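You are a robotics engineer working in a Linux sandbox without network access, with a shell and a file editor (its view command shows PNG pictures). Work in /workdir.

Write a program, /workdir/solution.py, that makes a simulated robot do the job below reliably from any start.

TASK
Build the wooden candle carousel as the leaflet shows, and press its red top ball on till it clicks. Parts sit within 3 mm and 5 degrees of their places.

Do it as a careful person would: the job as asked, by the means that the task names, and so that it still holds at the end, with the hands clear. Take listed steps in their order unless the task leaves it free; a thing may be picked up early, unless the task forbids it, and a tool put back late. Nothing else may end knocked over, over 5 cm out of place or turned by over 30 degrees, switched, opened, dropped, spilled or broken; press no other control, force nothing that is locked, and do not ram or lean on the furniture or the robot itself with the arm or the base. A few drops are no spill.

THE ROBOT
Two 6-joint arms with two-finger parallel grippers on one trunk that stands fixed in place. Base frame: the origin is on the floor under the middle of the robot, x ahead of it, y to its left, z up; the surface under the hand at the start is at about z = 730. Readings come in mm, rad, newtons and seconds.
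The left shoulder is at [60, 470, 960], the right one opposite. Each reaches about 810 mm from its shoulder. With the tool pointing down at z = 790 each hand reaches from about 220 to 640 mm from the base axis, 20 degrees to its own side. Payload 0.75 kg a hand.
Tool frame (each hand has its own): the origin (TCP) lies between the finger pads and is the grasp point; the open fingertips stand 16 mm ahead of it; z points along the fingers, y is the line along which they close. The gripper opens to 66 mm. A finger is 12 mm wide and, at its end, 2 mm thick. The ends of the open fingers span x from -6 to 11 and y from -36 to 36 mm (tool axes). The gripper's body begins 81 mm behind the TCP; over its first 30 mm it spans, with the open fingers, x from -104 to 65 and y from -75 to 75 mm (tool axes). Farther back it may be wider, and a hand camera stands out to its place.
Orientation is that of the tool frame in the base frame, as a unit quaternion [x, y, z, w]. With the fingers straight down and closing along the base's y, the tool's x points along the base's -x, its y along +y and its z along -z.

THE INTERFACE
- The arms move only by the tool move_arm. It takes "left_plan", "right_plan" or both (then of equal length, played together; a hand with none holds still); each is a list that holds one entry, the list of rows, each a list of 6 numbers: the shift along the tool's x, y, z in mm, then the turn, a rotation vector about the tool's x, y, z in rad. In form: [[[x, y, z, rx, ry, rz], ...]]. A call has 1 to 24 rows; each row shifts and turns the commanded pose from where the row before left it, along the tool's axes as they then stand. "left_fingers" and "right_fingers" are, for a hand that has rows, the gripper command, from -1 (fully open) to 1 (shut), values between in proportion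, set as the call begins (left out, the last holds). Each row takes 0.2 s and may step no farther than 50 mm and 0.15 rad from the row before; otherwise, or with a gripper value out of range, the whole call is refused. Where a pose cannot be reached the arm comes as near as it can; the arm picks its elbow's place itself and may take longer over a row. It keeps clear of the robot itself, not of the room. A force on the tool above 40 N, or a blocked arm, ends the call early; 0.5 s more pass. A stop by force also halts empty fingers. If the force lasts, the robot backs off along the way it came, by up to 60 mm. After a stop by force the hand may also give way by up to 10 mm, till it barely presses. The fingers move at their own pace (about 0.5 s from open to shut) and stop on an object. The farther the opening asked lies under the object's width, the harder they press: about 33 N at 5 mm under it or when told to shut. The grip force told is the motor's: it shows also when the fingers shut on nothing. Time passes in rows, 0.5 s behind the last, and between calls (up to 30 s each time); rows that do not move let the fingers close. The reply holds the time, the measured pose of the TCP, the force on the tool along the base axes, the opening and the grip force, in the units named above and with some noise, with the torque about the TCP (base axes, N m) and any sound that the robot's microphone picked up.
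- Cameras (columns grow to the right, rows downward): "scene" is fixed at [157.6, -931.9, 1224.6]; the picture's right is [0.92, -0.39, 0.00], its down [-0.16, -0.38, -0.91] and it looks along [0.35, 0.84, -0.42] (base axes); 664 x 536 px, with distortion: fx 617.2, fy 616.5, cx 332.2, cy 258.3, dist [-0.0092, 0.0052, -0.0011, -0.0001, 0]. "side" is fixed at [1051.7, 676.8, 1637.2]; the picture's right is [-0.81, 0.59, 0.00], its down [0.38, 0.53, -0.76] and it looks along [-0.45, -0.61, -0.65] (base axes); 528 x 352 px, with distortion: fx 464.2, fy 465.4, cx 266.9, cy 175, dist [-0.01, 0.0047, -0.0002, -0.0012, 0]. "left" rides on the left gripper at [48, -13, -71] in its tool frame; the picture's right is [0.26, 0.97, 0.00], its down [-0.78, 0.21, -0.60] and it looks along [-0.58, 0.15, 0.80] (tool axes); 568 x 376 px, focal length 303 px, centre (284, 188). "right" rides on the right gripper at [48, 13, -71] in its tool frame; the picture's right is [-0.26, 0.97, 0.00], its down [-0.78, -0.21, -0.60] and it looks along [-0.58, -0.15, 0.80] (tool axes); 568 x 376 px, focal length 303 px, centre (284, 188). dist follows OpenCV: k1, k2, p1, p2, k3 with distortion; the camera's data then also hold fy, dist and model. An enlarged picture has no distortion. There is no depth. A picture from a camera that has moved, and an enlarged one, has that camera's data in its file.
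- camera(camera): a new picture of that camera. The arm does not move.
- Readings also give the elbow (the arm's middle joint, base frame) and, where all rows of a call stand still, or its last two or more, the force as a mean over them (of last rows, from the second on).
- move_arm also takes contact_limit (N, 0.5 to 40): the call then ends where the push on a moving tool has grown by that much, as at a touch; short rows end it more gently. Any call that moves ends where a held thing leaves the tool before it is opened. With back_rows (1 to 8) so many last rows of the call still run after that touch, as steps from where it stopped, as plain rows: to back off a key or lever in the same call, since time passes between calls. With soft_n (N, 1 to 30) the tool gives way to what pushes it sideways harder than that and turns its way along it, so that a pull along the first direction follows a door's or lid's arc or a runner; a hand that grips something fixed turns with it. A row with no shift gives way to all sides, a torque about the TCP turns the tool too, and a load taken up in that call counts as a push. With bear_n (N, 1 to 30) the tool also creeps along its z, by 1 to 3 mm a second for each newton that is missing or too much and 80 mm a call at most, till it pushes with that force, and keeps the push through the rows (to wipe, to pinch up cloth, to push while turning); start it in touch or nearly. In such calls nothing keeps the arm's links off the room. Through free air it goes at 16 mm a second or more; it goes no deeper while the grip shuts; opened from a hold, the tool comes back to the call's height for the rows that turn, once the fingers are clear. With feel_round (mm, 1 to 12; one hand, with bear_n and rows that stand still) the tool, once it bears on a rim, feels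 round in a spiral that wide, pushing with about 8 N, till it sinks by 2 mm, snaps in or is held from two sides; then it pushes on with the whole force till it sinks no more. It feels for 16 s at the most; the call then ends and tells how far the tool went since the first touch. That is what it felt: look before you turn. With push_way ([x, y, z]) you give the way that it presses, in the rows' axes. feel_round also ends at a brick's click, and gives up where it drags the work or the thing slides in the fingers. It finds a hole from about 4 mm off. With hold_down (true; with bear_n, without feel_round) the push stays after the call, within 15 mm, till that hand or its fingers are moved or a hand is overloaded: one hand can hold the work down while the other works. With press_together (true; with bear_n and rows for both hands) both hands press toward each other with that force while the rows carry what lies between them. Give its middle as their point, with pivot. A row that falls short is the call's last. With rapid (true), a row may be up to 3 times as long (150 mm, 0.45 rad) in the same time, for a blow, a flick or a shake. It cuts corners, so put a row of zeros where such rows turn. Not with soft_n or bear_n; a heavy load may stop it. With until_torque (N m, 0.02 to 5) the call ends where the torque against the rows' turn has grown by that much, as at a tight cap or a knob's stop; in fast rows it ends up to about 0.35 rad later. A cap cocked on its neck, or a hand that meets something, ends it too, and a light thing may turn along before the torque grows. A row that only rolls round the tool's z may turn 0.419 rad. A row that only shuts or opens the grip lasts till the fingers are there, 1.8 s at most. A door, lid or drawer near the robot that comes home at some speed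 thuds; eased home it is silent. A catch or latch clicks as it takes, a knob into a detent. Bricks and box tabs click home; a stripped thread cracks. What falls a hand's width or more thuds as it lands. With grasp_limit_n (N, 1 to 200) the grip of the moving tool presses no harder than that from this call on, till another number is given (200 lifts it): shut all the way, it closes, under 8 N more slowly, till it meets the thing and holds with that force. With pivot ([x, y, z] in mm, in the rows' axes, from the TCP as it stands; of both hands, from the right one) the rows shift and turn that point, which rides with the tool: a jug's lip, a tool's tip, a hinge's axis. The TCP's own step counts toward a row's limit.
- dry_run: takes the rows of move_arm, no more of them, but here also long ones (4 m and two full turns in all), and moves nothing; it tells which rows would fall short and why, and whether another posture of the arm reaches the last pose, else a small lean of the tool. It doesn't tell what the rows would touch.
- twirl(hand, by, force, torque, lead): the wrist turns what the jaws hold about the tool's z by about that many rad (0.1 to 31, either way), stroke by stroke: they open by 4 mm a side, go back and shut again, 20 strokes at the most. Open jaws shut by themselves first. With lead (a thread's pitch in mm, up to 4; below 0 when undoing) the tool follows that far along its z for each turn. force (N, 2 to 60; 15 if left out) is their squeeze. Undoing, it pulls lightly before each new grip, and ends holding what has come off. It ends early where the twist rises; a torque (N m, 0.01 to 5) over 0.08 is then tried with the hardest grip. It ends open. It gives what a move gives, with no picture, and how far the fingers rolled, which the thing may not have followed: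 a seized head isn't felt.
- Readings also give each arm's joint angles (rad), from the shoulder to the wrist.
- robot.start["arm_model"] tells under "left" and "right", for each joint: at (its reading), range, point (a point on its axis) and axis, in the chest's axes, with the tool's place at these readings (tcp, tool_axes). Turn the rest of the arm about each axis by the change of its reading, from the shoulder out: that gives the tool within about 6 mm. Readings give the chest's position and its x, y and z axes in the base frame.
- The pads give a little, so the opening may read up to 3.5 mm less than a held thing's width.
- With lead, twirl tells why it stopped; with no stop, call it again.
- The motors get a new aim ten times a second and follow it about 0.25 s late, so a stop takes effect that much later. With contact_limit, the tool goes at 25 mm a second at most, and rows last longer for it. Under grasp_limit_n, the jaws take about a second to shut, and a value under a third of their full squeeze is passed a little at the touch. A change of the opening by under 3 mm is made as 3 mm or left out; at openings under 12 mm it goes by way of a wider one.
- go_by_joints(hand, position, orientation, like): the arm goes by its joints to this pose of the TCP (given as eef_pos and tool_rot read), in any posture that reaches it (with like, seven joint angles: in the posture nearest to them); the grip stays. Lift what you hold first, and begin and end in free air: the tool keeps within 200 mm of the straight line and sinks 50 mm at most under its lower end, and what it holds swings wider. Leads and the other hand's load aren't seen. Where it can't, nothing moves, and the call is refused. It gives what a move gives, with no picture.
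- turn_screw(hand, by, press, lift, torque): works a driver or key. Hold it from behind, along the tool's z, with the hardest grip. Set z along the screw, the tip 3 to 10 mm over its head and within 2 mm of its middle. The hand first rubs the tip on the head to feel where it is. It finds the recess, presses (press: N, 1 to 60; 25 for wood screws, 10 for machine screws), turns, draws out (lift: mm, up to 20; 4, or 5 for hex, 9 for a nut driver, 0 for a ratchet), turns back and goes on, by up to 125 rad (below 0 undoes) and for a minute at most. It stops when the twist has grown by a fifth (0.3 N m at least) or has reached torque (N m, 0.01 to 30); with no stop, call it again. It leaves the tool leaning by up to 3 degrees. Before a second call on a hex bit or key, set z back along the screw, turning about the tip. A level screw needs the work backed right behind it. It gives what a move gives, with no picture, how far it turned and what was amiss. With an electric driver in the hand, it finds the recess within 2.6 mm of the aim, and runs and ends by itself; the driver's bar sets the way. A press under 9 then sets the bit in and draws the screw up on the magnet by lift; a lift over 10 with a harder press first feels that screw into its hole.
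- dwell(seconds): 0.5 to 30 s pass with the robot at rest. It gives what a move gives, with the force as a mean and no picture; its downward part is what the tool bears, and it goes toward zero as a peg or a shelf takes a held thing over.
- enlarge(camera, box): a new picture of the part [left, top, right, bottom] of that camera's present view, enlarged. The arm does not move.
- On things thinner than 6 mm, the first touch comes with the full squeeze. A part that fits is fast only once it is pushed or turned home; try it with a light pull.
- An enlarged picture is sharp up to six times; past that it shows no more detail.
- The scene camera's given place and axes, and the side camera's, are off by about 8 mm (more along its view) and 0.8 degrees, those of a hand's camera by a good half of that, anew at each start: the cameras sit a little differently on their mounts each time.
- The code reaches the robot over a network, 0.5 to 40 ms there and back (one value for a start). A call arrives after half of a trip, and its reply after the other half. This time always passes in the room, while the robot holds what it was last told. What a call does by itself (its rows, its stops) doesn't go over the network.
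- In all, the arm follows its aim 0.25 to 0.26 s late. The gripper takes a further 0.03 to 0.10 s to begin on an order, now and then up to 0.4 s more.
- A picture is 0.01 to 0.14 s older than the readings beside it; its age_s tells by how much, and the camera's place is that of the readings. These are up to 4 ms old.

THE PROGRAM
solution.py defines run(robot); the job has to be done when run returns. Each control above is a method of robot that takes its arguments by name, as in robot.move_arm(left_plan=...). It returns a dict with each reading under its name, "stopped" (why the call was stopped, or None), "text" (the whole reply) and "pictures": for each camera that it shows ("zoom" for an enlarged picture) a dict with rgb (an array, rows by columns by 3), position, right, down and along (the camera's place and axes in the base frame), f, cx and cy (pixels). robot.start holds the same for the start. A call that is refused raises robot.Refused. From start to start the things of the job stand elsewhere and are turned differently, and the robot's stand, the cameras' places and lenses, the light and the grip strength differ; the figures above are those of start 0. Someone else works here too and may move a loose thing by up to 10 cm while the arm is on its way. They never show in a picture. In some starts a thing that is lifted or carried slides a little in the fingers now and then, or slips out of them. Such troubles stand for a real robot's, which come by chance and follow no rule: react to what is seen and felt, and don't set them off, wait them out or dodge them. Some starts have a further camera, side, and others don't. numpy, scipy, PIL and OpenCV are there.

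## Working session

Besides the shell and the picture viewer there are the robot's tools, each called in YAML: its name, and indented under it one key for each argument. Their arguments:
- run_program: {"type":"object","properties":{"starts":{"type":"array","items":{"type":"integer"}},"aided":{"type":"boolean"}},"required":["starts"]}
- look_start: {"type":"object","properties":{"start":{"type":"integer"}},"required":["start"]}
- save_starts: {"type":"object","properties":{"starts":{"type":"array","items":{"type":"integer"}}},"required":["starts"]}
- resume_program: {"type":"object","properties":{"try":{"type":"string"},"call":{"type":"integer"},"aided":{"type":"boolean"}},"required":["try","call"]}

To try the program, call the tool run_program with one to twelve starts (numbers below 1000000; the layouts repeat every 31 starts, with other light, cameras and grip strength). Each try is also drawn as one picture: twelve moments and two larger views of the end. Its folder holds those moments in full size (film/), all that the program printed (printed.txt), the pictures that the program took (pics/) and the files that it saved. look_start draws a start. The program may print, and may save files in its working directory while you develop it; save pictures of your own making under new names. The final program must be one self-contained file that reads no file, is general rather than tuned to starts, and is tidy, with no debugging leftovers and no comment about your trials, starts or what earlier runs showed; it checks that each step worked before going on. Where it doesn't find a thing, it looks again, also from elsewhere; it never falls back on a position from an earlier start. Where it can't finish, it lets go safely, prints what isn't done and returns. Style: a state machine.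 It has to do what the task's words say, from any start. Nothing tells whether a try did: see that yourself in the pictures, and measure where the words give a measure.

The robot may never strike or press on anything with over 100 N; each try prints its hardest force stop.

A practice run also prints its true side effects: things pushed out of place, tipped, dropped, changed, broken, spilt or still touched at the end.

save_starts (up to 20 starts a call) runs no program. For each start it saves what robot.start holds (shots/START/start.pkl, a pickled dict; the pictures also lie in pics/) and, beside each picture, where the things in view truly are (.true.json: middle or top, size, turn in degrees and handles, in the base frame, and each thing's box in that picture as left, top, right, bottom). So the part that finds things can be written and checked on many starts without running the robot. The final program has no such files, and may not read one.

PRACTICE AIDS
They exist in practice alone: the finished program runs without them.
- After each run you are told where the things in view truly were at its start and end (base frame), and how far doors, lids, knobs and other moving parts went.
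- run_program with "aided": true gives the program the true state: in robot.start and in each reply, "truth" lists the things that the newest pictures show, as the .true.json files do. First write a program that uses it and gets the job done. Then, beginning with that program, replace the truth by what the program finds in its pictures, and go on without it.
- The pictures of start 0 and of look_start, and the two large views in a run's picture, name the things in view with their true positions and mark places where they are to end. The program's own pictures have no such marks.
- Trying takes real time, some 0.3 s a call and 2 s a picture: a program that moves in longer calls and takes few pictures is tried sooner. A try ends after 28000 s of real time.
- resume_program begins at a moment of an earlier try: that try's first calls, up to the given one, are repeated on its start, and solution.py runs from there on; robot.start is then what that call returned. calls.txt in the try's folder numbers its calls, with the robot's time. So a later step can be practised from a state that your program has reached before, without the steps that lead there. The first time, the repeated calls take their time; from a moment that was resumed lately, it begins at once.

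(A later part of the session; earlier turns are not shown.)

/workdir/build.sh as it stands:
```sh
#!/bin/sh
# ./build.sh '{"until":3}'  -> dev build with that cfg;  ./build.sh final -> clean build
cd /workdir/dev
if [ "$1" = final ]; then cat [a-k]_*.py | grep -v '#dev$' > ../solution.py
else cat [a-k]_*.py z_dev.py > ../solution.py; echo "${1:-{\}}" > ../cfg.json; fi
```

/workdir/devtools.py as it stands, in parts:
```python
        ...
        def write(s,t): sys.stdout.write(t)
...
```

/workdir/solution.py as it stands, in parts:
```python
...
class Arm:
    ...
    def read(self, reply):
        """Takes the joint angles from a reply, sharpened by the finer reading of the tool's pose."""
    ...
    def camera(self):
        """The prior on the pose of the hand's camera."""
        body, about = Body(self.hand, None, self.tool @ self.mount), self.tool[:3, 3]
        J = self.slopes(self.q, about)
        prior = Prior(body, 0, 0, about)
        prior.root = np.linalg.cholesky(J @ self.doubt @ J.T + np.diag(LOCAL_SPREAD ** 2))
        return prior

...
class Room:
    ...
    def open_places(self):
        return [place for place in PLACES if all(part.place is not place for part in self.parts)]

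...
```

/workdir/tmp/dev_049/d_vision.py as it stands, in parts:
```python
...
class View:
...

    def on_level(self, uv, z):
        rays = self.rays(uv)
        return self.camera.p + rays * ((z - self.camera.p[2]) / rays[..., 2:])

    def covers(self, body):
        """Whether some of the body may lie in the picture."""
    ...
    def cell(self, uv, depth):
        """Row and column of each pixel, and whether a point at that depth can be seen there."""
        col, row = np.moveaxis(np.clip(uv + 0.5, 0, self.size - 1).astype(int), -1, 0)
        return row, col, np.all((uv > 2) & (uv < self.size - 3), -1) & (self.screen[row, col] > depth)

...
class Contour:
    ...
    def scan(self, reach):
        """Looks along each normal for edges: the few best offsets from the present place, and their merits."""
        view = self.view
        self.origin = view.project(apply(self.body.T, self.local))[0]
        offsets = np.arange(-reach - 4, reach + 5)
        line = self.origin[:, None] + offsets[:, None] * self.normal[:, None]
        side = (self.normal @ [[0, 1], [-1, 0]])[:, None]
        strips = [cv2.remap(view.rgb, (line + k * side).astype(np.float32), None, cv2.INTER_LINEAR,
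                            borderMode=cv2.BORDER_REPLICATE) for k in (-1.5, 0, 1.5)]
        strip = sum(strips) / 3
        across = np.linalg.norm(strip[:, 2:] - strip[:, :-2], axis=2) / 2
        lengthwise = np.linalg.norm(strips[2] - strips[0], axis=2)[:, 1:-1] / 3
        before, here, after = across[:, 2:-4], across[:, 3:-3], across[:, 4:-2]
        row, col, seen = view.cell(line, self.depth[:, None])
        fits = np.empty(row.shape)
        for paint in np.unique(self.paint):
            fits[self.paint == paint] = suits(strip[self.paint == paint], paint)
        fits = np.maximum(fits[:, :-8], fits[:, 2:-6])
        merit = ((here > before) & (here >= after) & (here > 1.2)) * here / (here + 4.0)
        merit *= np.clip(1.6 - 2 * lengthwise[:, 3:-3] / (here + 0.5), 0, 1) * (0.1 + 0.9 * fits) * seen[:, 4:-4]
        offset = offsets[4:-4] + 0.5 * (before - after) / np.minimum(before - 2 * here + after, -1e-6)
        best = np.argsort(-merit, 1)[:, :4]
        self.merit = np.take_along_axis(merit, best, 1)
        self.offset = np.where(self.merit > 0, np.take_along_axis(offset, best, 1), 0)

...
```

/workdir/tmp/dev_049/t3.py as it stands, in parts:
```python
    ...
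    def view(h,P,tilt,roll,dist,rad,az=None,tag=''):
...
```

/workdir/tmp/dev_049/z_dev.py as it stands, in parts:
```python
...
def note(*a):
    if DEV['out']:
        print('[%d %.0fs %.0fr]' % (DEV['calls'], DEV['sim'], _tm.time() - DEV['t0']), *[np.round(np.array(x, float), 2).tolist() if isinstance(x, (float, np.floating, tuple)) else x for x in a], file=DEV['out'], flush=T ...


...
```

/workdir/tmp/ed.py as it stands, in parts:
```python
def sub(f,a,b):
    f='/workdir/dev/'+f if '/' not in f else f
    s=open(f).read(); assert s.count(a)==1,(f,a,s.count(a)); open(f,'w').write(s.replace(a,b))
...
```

```bash
cd /workdir && sed -n 2231,2547p solution.py
```

```text
class Fitting:
    """Builds the part in a hand into a place, with the other hand looking on."""

    def __init__(self, room, arm, place, turned):
        self.room, self.arm, self.place, self.turned = room, arm, place, turned
        self.hold, self.part, self.eyes = arm.hold, arm.held, [arm]
        self.feet = FEET.get(place.kind, np.zeros((1, 3)))
        self.pushes = list(PUSHES.get(place.kind, [3, 6, 12, 22]))
        self.enough = 2.5 if place.kind in ("tree", "ball") else 1.0       # from this height it drops home

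    def target(self, height):
        return self.room.upright_seat(self.place, height) @ self.turned

    def tool(self, height):
        return self.target(height) @ self.hold.T

    def foot(self, height):
        return apply(self.target(height), self.feet.mean(0))

    def misses(self):
        self.room.bodies()
        return apply(inv(self.room.seat(self.place) @ self.turned) @ self.part.T, self.feet) - self.feet

    @property
    def aside(self):
        return np.linalg.norm(self.misses()[:, :2], axis=1).max()

    @property
    def height(self):
        return self.misses()[:, 2].mean()

    @property
    def home(self):
        return self.height < self.enough and self.aside < 2

    @property
    def astray(self):
        """Whether the part has swung so far in the fingers that the way in has to be planned anew."""
        postures = self.arm.solve(np.array([self.tool(0), self.tool(self.place.depth + 4)]))
        return angle_between(self.part.up, Z) > 9 * DEG or not np.isfinite(self.arm.strain(postures)).all()

    def look(self):
        Look(self.room, self.eyes, self.part, self.foot(self.place.gates[-1])).fit_held(self.arm)

    def step(self, height, free):
        self.arm.edge(self.tool(height), self.foot(height), free)
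        self.room.keep_still()

    def arrive(self):
        room, arm, top = self.room, self.arm, self.place.depth + HOVER
        room.travel(arm, arm.solve(self.tool(top)), alone=True)
        mouth = self.foot(self.place.gates[-1])
        points = mouth + np.vstack([polar(7, SIXTHS, z) for z in (2, 10, 20)])
        tools = [self.tool(self.place.depth), self.tool(top), self.tool(0), self.tool(0) @ pose(-STAND_OFF * Z)]
        if watch(room, room.other(arm), mouth, points, tools):
            self.eyes = room.arms
        room.sounds.clear()

    def slack(self, gate):
        """How far aside the part may be at a gate: more once it has begun to enter."""
        return 0.7 if self.height > gate - 1.5 else 1.4

    def thread(self, gate):
        """Brings the part in line just over a gate; if it was seen close to that, goes on through."""
        near = self.height < gate + 7 and self.aside < 2
        for _ in range(6):
            if self.height > gate + 5.5:
                self.step(max(self.height - 8, gate + 3), True)
        for _ in range(4):
            if self.aside > self.slack(gate):
                self.step(np.clip(self.height, gate + 2, gate + 4), self.height > gate + 1)
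        for _ in range(3):
            if near and self.aside < self.slack(gate) + 0.6 and self.height > gate - 2.5:
                self.step(min(self.height - 4, gate - 3.5), False)

    def sink(self):
        """Lowers the threaded part, and pushes it where it sticks."""
        stalls = 0
        while stalls < 2 and self.height > self.enough and self.aside < 2.5:
            before = self.height
            self.step(max(before - 4, self.enough - 2), False)
            stalls += self.height > before - 0.7
        if self.pushes and not self.home and (stalls == 2 or self.height <= self.enough):
            self.arm.push(-self.pushes.pop(0) * Z, self.foot(self.height))

    def run(self):
        self.arrive()
        for _ in range(16):
            self.look()
            gates = [gate for gate in self.place.gates if gate < self.height + 2.5]
            if self.home:
                return
            if self.astray:
                raise Setback(f"the {self.part.name} has shifted in the hand")
            if gates or self.aside > 2.5:
                self.thread(max(gates, default=self.place.gates[-1]))
            else:
                self.sink()
        raise Setback(f"the {self.part.name} does not go in")

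    def leave(self):
        """Lets go, and checks that the part sits and that the rest has stayed."""
        room, part = self.room, self.part
        let_go(room, self.hold)
        part.place = self.place
        look = Look(room, self.eyes, part, part.p)
        there = look.fit(Prior(part, 1.5, 0.04), Prior(part, 4, 0.15))
        if not there or not room.sits(part, self.place):
            raise Setback(f"the {part.name} does not sit in its place")
        for other in look.belied(room.riders(room.base)):
            raise Setback(f"a {other.name} is no longer where it was")


# ---------------------------------------------------------------- the job

# Rounds of places to look at, beside the base and for the left hand; the right hand takes their mirror images.
OUTLOOKS = [[(-20, 180, 0), (90, 300, 0), (-110, 300, 0), (60, 60, 0)],
            [(-170, 120, 0), (-60, 430, 0), (150, 150, 0), (-40, 30, 0)],
            [(-170, 380, 0), (120, 430, 0), (200, 20, 0), (0, 250, 0)]]
ASKEW = {"post": 2.2 * DEG, "ball": 2.2 * DEG, None: 3 * DEG}      # before these steps, and at the end, the rotors are set straight
PATIENCE = 7                  # setbacks in a row, and turns of a rotor, before it stops trying
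HANDOVERS = 3                 # of one part, before it is laid down instead


class Job:
    """The state machine: each state does its step, checks it, and names the next state."""

    def __init__(self, robot):
        self.room, self.state = Room(robot), "survey"
        self.plan = None                               # what the next state is to carry out
        self.setback = None                            # the latest thing that went wrong
        self.setbacks = self.turns = self.best = 0     # counted since the work last got further than ever
        self.handovers = 0                             # since the latest part was taken up
        self.spurned = []                              # poses of the tool from which a grasp has failed
        self.surveyed = self.inspected = False

    def run(self):
        while self.state:
            try:
                self.state = getattr(self, self.state)()
            except Exception as setback:
                self.setback, self.setbacks = setback, self.setbacks + 1
                self.state = "give_up" if self.setbacks > PATIENCE else "recover" if self.surveyed else "survey"

    def look_from_above(self, outlooks):
        room, views = self.room, []
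        for arm, side in zip(room.arms, (1, -1)):
            for x, y, z in outlooks:
                views += room.overlook(arm, apply(room.base.T, [x, side * y, z]))
            room.travel(arm, REST, OPEN)
        return views

    # ---- states

    def survey(self):
        """Finds where the cameras, the base and the trays are."""
        room = self.room
        for arm in room.arms:
            if room.find_mount(arm) < GONE:
                raise Setback(f"the {arm.hand} camera does not show the fingers")
            arm.follow(np.linspace(arm.q, REST, 10))
        cameras = [Body(name, None, picture_pose(picture)) for name, picture in room.lenses.items() if name not in HANDS]
        leading = cameras.pop(self.setbacks % len(cameras))
        if room.find_base(leading) < GONE:
            raise Setback("the base is not to be found")
        room.fixed = [leading] + [camera for camera in cameras if room.place_camera(camera) > GONE]
        room.place_furniture(room.fixed_survey())
        self.surveyed = True
        return "search"

    def search(self):
        """Looks the table over, and from further places as long as a part is missing."""
        room, latest = self.room, []
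        for arm in room.arms:
            room.travel(arm, REST, OPEN)
        room.follow_base()
        for tray in TRAYS:
            room.follow(room.furniture[tray], room.lying_on(room.furniture[tray]), FOUND)
        fixed = room.fixed_survey()
        Search(room, fixed).check_holders()
        for outlooks, enough in zip(OUTLOOKS, np.linspace(SURE, FOUND + 0.05, len(OUTLOOKS))):
            earlier, latest = latest, self.look_from_above(outlooks)
            search = Search(room, fixed + earlier + latest)
            search.review()
            missing = search.run(enough)
            if not missing:
                break
        return "choose"

    def choose(self):
        """Picks the next step of the leaflet, and the way to do it."""
        room, places = self.room, self.room.open_places()
        kind = places[0].kind if places else None
        if len(PLACES) - len(places) > self.best:
            self.best, self.setbacks, self.turns, self.spurned = len(PLACES) - len(places), 0, 0, []
        if kind is None and not room.clicked:
            return "press"
        for rotor in room.built("hub") + room.built("turntable"):
            if abs(room.askew(rotor)) > ASKEW.get(kind, np.inf) and self.plan_turn(rotor, -room.askew(rotor)):
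                return "turn"
        if kind is None:
            return "finish" if self.inspected else "inspect"
        self.inspected = False
        loose = [part for part in room.parts if part.name == kind and not part.place]
        if not loose:
            raise Setback(f"a {kind} is not to be found")
        cost, self.plan, angle = Planner(room, kind, self.turns < PATIENCE).best_pick(loose, self.spurned)
        if self.plan is None:
            raise Setback(f"no way to take the {kind}")
        return "turn" if angle and self.plan_turn(room.built(places[0].host)[0], angle) else "fetch"

    def plan_turn(self, rotor, angle):
        angle, hold = best_stroke(self.room, rotor, angle) if self.turns < PATIENCE else (0, None)
        if hold is not None:
            self.plan, self.turns = (rotor, angle, hold), self.turns + 1
        return hold is not None

    def turn(self):
        turn_rotor(self.room, *self.plan)
        self.inspected = False
        return "choose"

    def fetch(self):
        self.spurned, self.handovers = self.spurned + [self.plan.tool], 0
        grasp(self.room, self.plan)
        lift(self.room, self.plan)
        return "carry"

    def carry(self):
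        """Decides where the held part goes next, now that it is seen how it lies in the hand."""
        room = self.room
        arm = next(arm for arm in room.arms if arm.held)
        planner = Planner(room, arm.held.name)
        cost, place, turned = planner.best_seat(arm)
        _, hold, posture, onward = planner.best_handover([(0, arm.hold)], min(cost, DETOUR_COST))
        if hold is not None and self.handovers < HANDOVERS:
            self.plan, self.handovers = (hold, posture, onward), self.handovers + 1
            return "hand_over"
        if cost > DETOUR_COST:
            return "put_aside"
        self.plan = Fitting(room, arm, place, turned)
        return "fit"

    def hand_over(self):
        hand_over(self.room, *self.plan)
        return "carry"

    def fit(self):
        self.plan.run()
        self.plan.leave()
        return "choose"

    def press(self):
        press_ball(self.room, self.room.built("ball")[0])
        self.inspected = False
        return "choose"

    def put_aside(self):
        """Lays down what is held, to take it anew."""
        for arm in self.room.arms:
            if arm.hold:
                kind = arm.held.name
                lay_down(self.room, arm.hold)
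                raise Setback(f"the {kind} had to be laid down")

    def recover(self):
        """Gets the hands free after a setback, and finds out what they still hold."""
        room = self.room
        room.keep_still()
        for arm in room.arms:
            if arm.hold and arm.width < arm.hold.width - 6:
                room.parts.remove(arm.held)
                arm.hold = None
        if isinstance(self.setback, Stopped):
            self.setback.arm.retreat()
        for arm in sorted(room.arms, key=lambda arm: arm.hold is not None):
            room.come_clear(arm)
        for arm in room.arms:
            if arm.hold:
                room.follow_base()
                if self.setbacks % 3 == 0:
                    return "put_aside"
                Look(room, [arm], arm.held, arm.held.middle).fit_held(arm)
                return "carry"
        return "choose" if isinstance(self.setback, Blocked) and self.setbacks % 3 else "search"

    def inspect(self):
        """Looks the finished carousel over."""
        room = self.room
        views = self.look_from_above([(0, 30, 150), (0, 30, 60)])
        Search(room, views + [room.shoot(camera, apply(room.base.T, 100 * Z), 130) for camera in room.fixed]).review()
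        self.inspected = True
        if room.open_places():
            raise Setback(f"a {room.open_places()[0].kind} does not sit in its place")
        return "choose"

    def finish(self):
        for arm in self.room.arms:
            self.room.travel(arm, REST, OPEN)
        print("The carousel is built, and its top ball has clicked on.")

    def give_up(self):
        """Lets go of what is held, clears the hands and tells what is left to do."""
        room = self.room
        for arm in room.arms if self.surveyed else ():
            for step in (lambda: arm.hold and lay_down(room, arm.hold), lambda: room.come_clear(arm), lambda: room.travel(arm, REST)):
                try:
                    step()
                except Exception as setback:
                    print("Could not clear the", arm.hand, "hand:", setback)
        print(f"Stopped, as {self.setback}. Not built in:", ", ".join(place.kind for place in room.open_places()))


def run(robot):
    Job(robot).run()
```

```bash
cd /workdir && ls runs | tail -14 && cat lg && cat sm && ./sm runs/049_* | cut -c1-260
```

```text
044_start35
044_start69
045_start35
047_start42
047_start48
047_start62
047_start66
048_start48
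049_start22
049_start23
049_start24
049_start25
049_start26
049_start27
#!/bin/bash
# lg run [from_call] [lines]: compact log
awk -v f="${2:-0}" '{c=substr($1,2)+0; if (c>=f || $1 !~ /^\[/) print}' /workdir/runs/$1/log.txt | sed -E 's/^\[([0-9]+) [0-9]+s [0-9]+r\]/\1/; s/, / /g' | cut -c1-${W:-170} | grep -v "${V:- look }" | head -${3:-70}
#!/usr/bin/env python3
# sm run...: one line per built part
import sys,re
for r in sys.argv[1:]:
    print(r);cur=None;t0=0
    for l in open(f'/workdir/runs/{r}/log.txt'):
        m=re.match(r'\[(\d+) (\d+)s (\d+)r\] +(.*)',l)
        if not m: print('   ',l.rstrip()[:200]);continue
        c,s,rt,x=int(m[1]),int(m[2]),int(m[3]),m[4]
        if cur is None: cur=dict(c=c,plan='',seen=0,steps=0,push=[],low=1,ev=[])
        if x.startswith('plan'): p=x.split();cur['plan']+=f'{p[1]} {p[3][0]}{p[4]}({p[2]})'+(f'@{p[5]}' if float(p[5]) else '')+' '
        elif x.startswith('seen'): cur['seen']+=1
        elif x.startswith('step'): cur['steps']+=1
        elif x.startswith('push'): cur['push'].append(x.split()[1])
        elif x.startswith('look'): cur['low']=min(cur['low'],float(x.split()[2]))
        elif x.startswith('===== hand'): cur['ev'].append('HO')
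        elif x.startswith(('SETBACK','said','EV','missing [\'')): cur['ev'].append(f'{c}:'+x.replace('np.float64','')[:70])
        elif x.startswith('built'):
            print(f" {cur['c']}-{c} {rt-t0}r {cur['plan']}seen{cur['seen']} st{cur['steps']} push{','.join(cur['push'])} low{cur['low']} {x[6:].replace(', ',' ')}",*cur['ev']);cur=None;t0=rt
    if cur and (cur['plan'] or cur['ev']): print(f" {cur['c']}-{c} {rt-t0}r {cur['plan']}seen{cur['seen']} st{cur['steps']}",*cur['ev'])
    print(f' total {s}s {rt}r')
runs/049_start22Traceback (most recent call last):
  File "/workdir/./sm", line 6, in <module>
    for l in open(f'/workdir/runs/{r}/log.txt'):
             ~~~~^^^^^^^^^^^^^^^^^^^^^^^^^^^^^^
FileNotFoundError: [Errno 2] No such file or directory: '/workdir/runs/runs/049_start22/log.txt'
```

```bash
cd /workdir && cat dev/z_dev.py && grep -n '#dev' dev/[a-k]_*.py
```

```text
# ---- dev only
import pickle as _pk, os as _os, time as _tm, json as _js, sys as _sys, re as _re
np.set_printoptions(suppress=True, linewidth=220, precision=2)
DEV = dict(calls=0, out=None, t0=_tm.time(), sim=0.0, looks=0, cfg={})


def note(*a):
    if DEV['out']:
        print('[%d %.0fs %.0fr]' % (DEV['calls'], DEV['sim'], _tm.time() - DEV['t0']), *[np.round(np.array(x, float), 2).tolist() if isinstance(x, (float, np.floating, tuple)) else x for x in a], file=DEV['out'], flush=True)


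def trace(e):
    if not isinstance(e, Setback) and DEV['out']:
        import traceback; traceback.print_exc(file=DEV['out']); DEV['out'].flush()


def miss(A, B, about):
    return (step_between(B, A, about) * [1, 1, 1, 1 / DEG, 1 / DEG, 1 / DEG]).round(1).tolist()


def tilt_of(hold):
    T = hold.T
    return int(round(np.arctan2(np.hypot(T[0, 2], T[1, 2]), -T[2, 2]) / DEG)) * (1 if T[2, 0] > 0 else -1)


def said(arm, reply):
    if DEV['cfg'].get('raw') and reply['stopped']: note('stopped', reply['stopped'])
    extra = [l for l in reply['text'].split('\n') if l and not _re.match(r'(time_s|left_|right_|chest|truth|\w+ joints allow)', l)]
    if extra: note('said', arm.hand, extra)
    if DEV['cfg'].get('forces'): note('force', reply[arm.hand + '_wrist_force'], reply[arm.hand + '_width'])


def logged(arm, path, driven, free):
    if DEV['out']:
        with open('moves.txt', 'a') as f:
            print(HANDS.index(arm.hand), int(free), int(arm.hold is not None), *path[0], *path[-1], *arm.command, *arm.q, *(arm.way * driven), *(path[-1] - path[-2]), file=f)


def sighting(arm, camera, miss, surprise):
    if DEV['out']:
        with open('sight.txt', 'a') as f:
            print(DEV['calls'], HANDS.index(arm.hand), int(arm.hold is not None), surprise, *arm.q, *arm.way, *(camera.T @ inv(arm.mount))[:3].ravel(), *miss, *np.sqrt(np.diag(camera.spread)), file=f)


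def sketch(look):
    ims = []
    for v in look.views:
        im = np.clip(v.rgb, 0, 255).astype(np.uint8)[..., ::-1].copy()
        for c in contours([v], look.others + [look.part], look.bodies, 300):
            c.scan(4); ok = ((abs(c.offset) < 1.6) & (c.merit > 0.25)).any(1)
            for u, o in zip(c.origin, ok):
                col = ((0, 255, 0) if o else (0, 0, 255)) if c.body is look.part else ((255, 255, 0) if o else (255, 0, 255))
                cv2.circle(im, tuple((u * 16).astype(int)), 16, col, -1, cv2.LINE_AA, 4)
        cv2.putText(im, v.camera.name, (3, 14), 0, 0.5, (0, 255, 255), 1)
        ims.append(cv2.resize(im, (568, 376), interpolation=cv2.INTER_AREA))
    while len(ims) % 3: ims.append(ims[0] * 0)
    return np.vstack([np.hstack(ims[k:k + 3]) for k in range(0, len(ims), 3)])


def looked(look):
    per = ['%s%.2f/%d' % (v.camera.name[:2], *agreement([v], [look.part], look.bodies)) for v in look.views]
    low = sorted((s, int(n), b.name) for b in look.others for s, n in [agreement(look.wide, [b], look.bodies)] if n > 2 * b.shape.radius + 100)[:1]
    note('look', look.part.name, '%.2f' % agreement(look.views, [look.part], look.bodies)[0], ' '.join(per), 'low', *['%.2f/%d %s' % l for l in low], 'sd', np.sqrt(np.diag(look.part.spread))[:3].round(2).tolist())
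    if DEV['out']:
        cv2.imwrite('look%04d.jpg' % DEV['calls'], sketch(look), [cv2.IMWRITE_JPEG_QUALITY, 85])


class _Counting:
    def __init__(self, robot): self._r = robot
    def __getattr__(self, name):
        f = getattr(self._r, name)
        if name in ('start', 'Refused'): return f
        def call(**kw):
            DEV['calls'] += 1
            r = f(**kw)
            DEV['sim'] = r.get('time_s', DEV['sim'])
            return r
        return call


def _ids():
    table = {'place%d' % k: p for k, p in enumerate(PLACES)}
    table.update({'shape' + k: s for k, s in SHAPES.items()})
    table.update({'class' + k: c for k, c in globals().items() if isinstance(c, type) and c.__module__ == Job.__module__})
    return table


def dump_job(job, path):
    back = {id(v): k for k, v in _ids().items()}
    class P(_pk.Pickler):
        def persistent_id(self, o):
            if o is job.room.robot: return 'robot'
            if o is job.room.lenses: return 'lenses'
            return back.get(id(o))
    with open(path, 'wb') as f: P(f, 1).dump(job)


def load_job(path, robot):
    table = _ids(); table['robot'] = robot
    table['lenses'] = _pk.load(open(_os.path.dirname(path) + '/lenses.pkl', 'rb'))
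    class U(_pk.Unpickler):
        def persistent_load(self, k): return table[k]
    return U(open(path, 'rb')).load()


def before_look(room, arms, part, spot):
    if DEV['out'] and DEV.get('job'):
        DEV['job'].look_args = arms, part, spot
        dump_job(DEV['job'], 'lk%04d.pkl' % DEV['calls'])


def checkpoint(job):
    DEV['job'] = job
    note('=====', job.state)
    dump_job(job, 'ck%04d_%s.pkl' % (DEV['calls'], job.state))
    cfg = DEV['cfg']
    built = sum(bool(p.place) for p in job.room.parts)
    DEV['states'] = DEV.get('states', 0) + 1
    if built >= cfg.get('until', 99) or DEV['states'] > cfg.get('states', 9999) or _os.path.exists('/workdir/STOP'):
        raise _Stop()


def _dropping(shares):
    real = Fitting.arrive
    def arrive(self):
        if shares.get(self.part.name):
            share, arm, room = shares[self.part.name].pop(0), self.arm, self.room
            room.travel(room.other(arm), REST)
            arm.touch_up = np.eye(4)
            path = Space(room, arm).route(arm.solve(self.tool(self.place.depth + HOVER)), arm.width, 6, 0.05)
            if path is not None:
                arm.follow(path[:max(int(len(path) * share), 1)], 32.0)
                note('EV DROP', self.part.name, (apply(arm.tool @ arm.grip, self.part.shape.middle) - room.base.p).round().tolist())
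                arm.fingers(min(arm.width + 20, OPEN), 3); arm.fingers(0, 4)
                raise Stopped('practice drop', arm)
        real(self)
    Fitting.arrive = arrive


class _Stop(Exception):
    pass


def run(robot):
    DEV['out'] = open('log.txt', 'w')
    cfg = DEV['cfg'] = _js.load(open('/workdir/cfg.json'))
    cfg.update(cfg.get('by', {}).get(_os.getcwd().split('start')[-1], {}))
    if cfg.get('drop'): _dropping(cfg['drop'])
    robot = _Counting(robot)
    if cfg.get('resume'):
        job = load_job('/workdir/' + cfg['resume'], robot)
        DEV['calls'] = int(_re.search(r'ck(\d+)', cfg['resume']).group(1))
        for a in job.room.arms: a.__dict__.setdefault('trail', np.array([a.q])); a.sounds = job.room.__dict__.setdefault('sounds', [])
        for k, v in dict(setback=None, setbacks=0, turns=0, best=0, spurned=[], handovers=0, inspected=False, surveyed=True).items(): job.__dict__.setdefault(k, v)
        if cfg.get('state'): job.state = cfg['state']
    else:
        job = Job(robot)
    _pk.dump(job.room.lenses, open('lenses.pkl', 'wb'))
    try:
        if cfg.get('script'): exec(open('/workdir/' + cfg['script']).read(), dict(globals(), job=job, room=job.room, robot=robot))
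        else: job.run()
    except _Stop: pass
    except Exception:
        import traceback; traceback.print_exc(file=DEV['out']); DEV['out'].flush(); print('crashed')
    for b in job.room.bodies() if job.room.base else []:
        if b.place or b is job.room.base: note('end', b.name, apply(inv(job.room.base.T), b.p).round(1).tolist() if b.place else b.p.round(1).tolist(), 'tilt %.1f' % (angle_between(b.up, Z) / DEG), 'head %.1f' % (heading(inv(job.room.base.T) @ b.T) / DEG))
dev/d_vision.py:312:        note("    locate", view.camera.name, scale, share, length, surprise) if scale or share < 0.72 else 0  #dev
dev/e_arm.py:169:        sighting(self, camera, miss, surprise)  #dev
dev/e_arm.py:215:            said(self, reply)  #dev
dev/e_arm.py:238:        logged(self, path, 1, free)  #dev
dev/g_room.py:132:                note("narrow way", margin) if margin < 12 else 0  #dev
dev/g_room.py:153:            note("   crept", _, max(np.linalg.norm(arm.tool[:3, 3] - at) for arm, at in zip(self.arms, before)))  #dev
dev/g_room.py:225:        note("mount", agreement([view], fingers, fingers)[0])  #dev
dev/g_room.py:250:        note("camera", camera.name, agreement([close], [self.base], bodies)[0])  #dev
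dev/g_room.py:270:        note("follow", body.name, best[0], miss(body.T, before, body.p))  #dev
dev/h_search.py:98:            note("   review", part.name, share, length)  #dev
dev/h_search.py:117:                note("   stray", kind, spot.round().tolist(), fit, part.middle.round().tolist(), sunk)  #dev
dev/i_plan.py:142:    note("press plan", best[0])  #dev
dev/j_skill.py:14:        before_look(room, arms, part, spot)  #dev
dev/j_skill.py:55:        looked(self)  #dev
dev/j_skill.py:95:        note("raised?", flat, agreement(self.wide, group, self.bodies)[0], step[:3].round(1))  #dev
dev/j_skill.py:156:    note("at grasp", miss(arm.tool, hold.tool, pad))  #dev
dev/j_skill.py:162:    note("width", hold.arm.width, "of", hold.width)  #dev
dev/j_skill.py:240:    note("EV turned", angle / DEG, [room.askew(r) / DEG for r in room.built("turntable") + room.built("hub")])  #dev
dev/j_skill.py:258:            note("press", force, miss(arm.tool, rest, top))  #dev
dev/j_skill.py:311:        note("  seen", miss(self.part.T, self.target(self.height), self.foot(self.height)), self.aside, self.height, "host tilt", angle_between(self.room.seat(self.place)[:3, 2], Z) / DEG)  #dev
dev/j_skill.py:316:        note("  step", height, self.aside, self.height)  #dev
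dev/j_skill.py:353:            note("push", self.pushes[0])  #dev
dev/j_skill.py:378:        note("built", miss(inv(room.seat(self.place) @ self.turned) @ part.T, np.eye(4), np.zeros(3)), there)  #dev
dev/k_job.py:28:            checkpoint(self)  #dev
dev/k_job.py:32:                note("SETBACK", setback); trace(setback)  #dev
dev/k_job.py:77:            note("missing", missing)  #dev
dev/k_job.py:100:        note("plan", kind, cost, self.plan and self.plan.arm.hand, self.plan and tilt_of(self.plan), angle / DEG)  #dev
dev/k_job.py:129:        note("carry", cost, _, hold and tilt_of(onward))  #dev
```

```bash
cd /workdir && for r in 049_start22 049_start23 049_start24 049_start25 049_start26 049_start27 047_start48 047_start42 047_start62 047_start66; do echo $r; grep -h "press\|heard" runs/$r/log.txt | cut -c1-150 | sed -E 's/ [0-9]+s [0-9]+r//'; done
```

```text
049_start22
[1673] ===== press
[1673] press plan 2.19
[1684] press 3 [-1.0, 0.2, 0.7, 0.1, 0.4, -0.0]
[1686] press 7 [-0.2, 0.1, 0.8, 0.0, -0.1, -0.0]
[1688] press 11 [-1.0, 0.5, 0.5, 0.4, 0.5, -0.0]
[1689] said right ['heard: snap']
[1690] press 15 [-1.3, 0.2, -0.5, 0.2, 0.5, 0.1]
049_start23
[2032] ===== press
[2032] press plan 2.43
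[2047] press 3 [-0.5, 0.3, 1.1, 0.1, 0.2, 0.0]
[2048] said right ['heard: snap']
[2049] press 7 [-0.3, -0.1, 0.0, -0.0, -0.2, -0.3]
049_start24
[1837] ===== press
[1837] press plan 2.34
[1850] press 3 [1.0, -0.2, 1.0, -0.1, -0.1, 0.1]
[1851] said right ['heard: snap']
[1852] press 7 [0.9, -1.1, -0.6, -0.0, 0.0, 0.1]
049_start25
[1764] ===== press
[1764] press plan 2.52
[1778] press 3 [0.3, 1.0, 1.3, 0.0, 0.0, 0.1]
[1779] said left ['heard: snap']
[1780] press 7 [-0.3, 1.1, -0.1, 0.2, 0.3, 0.1]
049_start26
[1765] ===== press
[1765] press plan 2.42
[1779] press 3 [0.4, -0.3, 1.2, 0.3, 0.3, -0.5]
[1781] press 7 [-0.4, 0.8, 0.9, 0.7, 0.5, -0.2]
[1783] press 11 [-0.6, 0.3, 0.7, 0.5, 0.5, -0.1]
[1785] press 15 [-1.2, 2.0, 0.8, 0.6, 0.2, 0.1]
[1787] press 19 [-0.4, 0.4, 0.6, 0.8, 0.8, -0.0]
[1789] press 23 [-2.1, 2.4, 0.4, 0.7, 0.5, 0.2]
[1791] press 27 [-2.3, 2.1, 0.3, 0.6, 0.7, 0.2]
[1793] press 31 [-2.2, 2.0, 0.8, 0.7, 0.5, 0.2]
[1855] ===== press
[1855] press plan 2.35
[1867] press 3 [-0.2, -0.0, 1.6, 0.2, -0.0, -0.3]
[1869] press 7 [-1.1, -0.1, 1.0, -0.0, 0.2, -0.1]
[1871] press 11 [-0.5, -1.2, 0.4, -0.2, -0.0, 0.1]
[1873] press 15 [-0.7, -1.9, 0.7, -0.3, -0.6, 0.0]
[1875] press 19 [-1.1, -2.2, 0.6, 0.3, -0.3, -0.5]
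[1876] said right ['heard: snap']
[1877] press 23 [-3.0, -1.8, -0.3, -0.1, 0.0, 0.1]
049_start27
[1844] ===== press
[1844] press plan 2.5
[1858] press 3 [-0.2, -1.0, 0.8, -0.3, -0.4, 0.2]
[1860] press 7 [1.5, -1.8, 0.5, -0.5, -0.3, 0.2]
[1862] press 11 [2.2, -3.0, 0.4, -0.6, -0.4, 0.1]
[1864] press 15 [2.6, -3.5, 0.3, -1.1, -0.2, 0.2]
[1866] press 19 [2.7, -7.2, 0.3, -0.6, -0.5, -0.1]
[1926] ===== press
[1926] press plan 2.54
[1939] press 3 [0.6, 0.7, 1.5, 0.0, 0.1, -0.1]
[1941] press 7 [1.9, -0.1, 1.2, -0.2, -0.2, 0.4]
[1942] said right ['heard: snap']
[1943] press 11 [1.2, -1.0, -0.2, 0.2, -0.0, -0.1]
047_start48
[1813] ===== press
[1813] press plan 2.6
[1830] press 3 [0.9, -0.9, 0.0, -0.1, -0.3, 0.4]
[1832] press 7 [1.5, -1.3, 0.2, -0.3, -0.8, 0.4]
[1834] press 11 [1.7, -2.0, 0.3, -0.5, -1.0, 0.4]
[1836] press 15 [1.9, -2.8, 0.5, -1.1, -0.6, 0.5]
[1838] press 19 [3.3, -5.9, -0.3, -2.8, -1.2, 0.8]
[1901] ===== press
[1901] press plan 2.65
[1913] press 3 [1.1, 0.1, 3.3, -0.3, -0.0, -0.1]
[1915] press 7 [0.6, -0.6, 1.1, -0.8, 0.5, -0.2]
[1917] press 11 [0.8, -0.5, 4.9, -1.0, 0.6, -0.4]
[1919] press 15 [0.3, -0.7, 0.3, -1.4, 0.8, -0.5]
[1921] press 19 [-0.6, -0.6, 0.4, -1.2, 1.0, -0.8]
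[1986] ===== press
[1986] press plan 2.6
[2001] press 3 [0.2, -1.3, 2.1, -0.1, 0.5, -0.5]
[2003] press 7 [1.0, -1.8, 1.3, -0.6, 0.0, -0.4]
[2005] press 11 [1.8, -2.8, 1.4, -1.1, -0.8, -0.3]
[2007] press 15 [2.3, -3.2, 1.5, -1.0, -1.4, -0.4]
[2009] press 19 [2.7, -4.0, 1.2, -1.6, -2.1, -0.1]
[2011] press 23 [2.6, -5.0, 1.5, -2.0, -2.7, 0.0]
[2012] said right ['heard: snap']
[2013] press 27 [2.3, -7.4, 0.3, -2.7, -3.3, 0.2]
047_start42
[1863] ===== press
[1863] press plan 2.55
[1877] press 3 [0.2, 0.4, 1.9, -0.1, 0.1, 0.1]
[1879] press 7 [1.0, -0.9, 1.3, -0.7, -0.3, 0.3]
[1880] said right ['heard: snap']
[1881] press 11 [1.0, -1.5, 0.7, -0.9, -0.3, 0.5]
047_start62
[1839] ===== press
[1839] press plan 2.23
[1849] press 3 [-0.6, -0.2, 0.6, 0.2, 0.3, -0.0]
[1851] press 7 [-0.6, -0.4, 0.5, 0.5, 0.6, -0.2]
[1853] press 11 [-1.0, -0.8, 0.2, 0.7, 1.0, -0.5]
[1855] press 15 [-2.5, -0.4, 0.4, 1.1, 1.4, -0.5]
[1857] press 19 [-4.0, -0.1, -0.0, 1.6, 1.8, -0.6]
[1859] press 23 [-5.7, 0.1, 0.2, 2.3, 2.7, -0.8]
[1860] said right ['heard: snap']
[1861] press 27 [-7.7, 0.2, -0.9, 2.5, 3.6, -0.9]
047_start66
[1744] ===== press
[1744] press plan 2.16
[1756] press 3 [0.0, -0.9, 2.4, -0.2, 0.1, 0.1]
[1758] press 7 [-0.6, -1.1, 1.8, -0.2, 0.3, 0.1]
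[1760] press 11 [-0.6, -1.1, 2.0, -0.0, 0.5, 0.3]
[1761] said right ['heard: snap']
[1762] press 15 [-1.8, -1.8, 1.1, -0.1, 1.0, 0.2]
```

```bash
cd /workdir && cat tmp/ed.py && ./py - <<'E'
import re
p='dev/k_job.py'
s=open(p).read()
old='''        print(f"Stopped, as {self.setback}. Not built in:", ", ".join(place.kind for place in room.open_places()))
'''
new='''        undone = [f"a {place.kind}" for place in room.open_places()] + ["the ball's click"] * (not room.clicked)
        print(f"Stopped, as {self.setback}. Not done:", ", ".join(undone or ["the last check"]))
'''
assert old in s
open(p,'w').write(s.replace(old,new))
E
./build.sh final && ./py -m py_compile solution.py && grep -n "open(\|note(\|DEV\|cfg\|pickle\|truth" solution.py; python3 -m pyflakes solution.py 2>&1 | head; awk 'length>150' solution.py | wc -l; cp solution.py tmp/final_050.py; df -h /workdir | tail -1
```

```text
def sub(f,a,b):
    f='/workdir/dev/'+f if '/' not in f else f
    s=open(f).read(); assert s.count(a)==1,(f,a,s.count(a)); open(f,'w').write(s.replace(a,b))
def between(f,a,b,new):
    f='/workdir/dev/'+f if '/' not in f else f
    s=open(f).read(); assert s.count(a)==1,(f,a,s.count(a)); i=s.index(a); j=len(s) if b is None else s.index(b,i); open(f,'w').write(s[:i]+new+s[j:])
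python3.13: No module named pyflakes
0
/dev/vda        252G   17G   65G  20% /
```

```bash
cd /workdir && ./py - <<'E'
import ast,re,collections
src=open('solution.py').read()
t=ast.parse(src)
names=collections.Counter(re.findall(r'[A-Za-z_]\w*',src))
defs=[]
for n in ast.walk(t):
    if isinstance(n,(ast.FunctionDef,ast.ClassDef)): defs.append(n.name)
for n in t.body:
    if isinstance(n,ast.Assign):
        for x in ast.walk(n.targets[0]):
            if isinstance(x,ast.Name): defs.append(x.id)
    if isinstance(n,(ast.Import,ast.ImportFrom)):
        defs+= [a.asname or a.name for a in n.names]
print('unused', [d for d in defs if names[d]<2])
for f in ast.walk(t):
    if isinstance(f,ast.FunctionDef):
        st=set();ld=set()
        for x in ast.walk(f):
            if isinstance(x,ast.Name): (st if isinstance(x.ctx,ast.Store) else ld).add(x.id)
        args={a.arg for a in f.args.args}-{'self'}
        u=(st|args)-ld-{'_'}
        if u: print(f.name,u)
attrs=collections.defaultdict(lambda:[0,0])
for x in ast.walk(t):
    if isinstance(x,ast.Attribute): attrs[x.attr][isinstance(x.ctx,ast.Load)]+=1
print('attrs never read',[a for a,(s,l) in attrs.items() if s and not l])
E
```

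```text
unused ['on_level', '__len__']
scan {'col'}
choose {'cost'}
attrs never read []
```

```bash
cd /workdir && grep -n on_level *.py tmp/*.py dev/*.py | grep -v "^solution\|final_" | cut -c1-100 | head -5; ./py - <<'E'
import sys; sys.path.insert(0,'tmp')
from ed import sub
sub('d_vision.py','''    def on_level(self, uv, z):
        rays = self.rays(uv)
        return self.camera.p + rays * ((z - self.camera.p[2]) / rays[..., 2:])

''','')
sub('d_vision.py','''        row, col, seen = view.cell(line, self.depth[:, None])
        fits = np.empty(row.shape)
''','''        seen = view.cell(line, self.depth[:, None])[2]
        fits = np.empty(seen.shape)
''')
sub('k_job.py','cost, self.plan, angle = Planner','_, self.plan, angle = Planner')
sub('k_job.py','note("plan", kind, cost,','note("plan", kind, _,')
E
./build.sh final && ./py -m py_compile solution.py && cp solution.py tmp/final_050.py && ./py -c "import solution; print('ok')"
```

```text
tmp/sol_037_dev.py:543:    def on_level(self, uv, z):
dev/d_vision.py:97:    def on_level(self, uv, z):
ok
```

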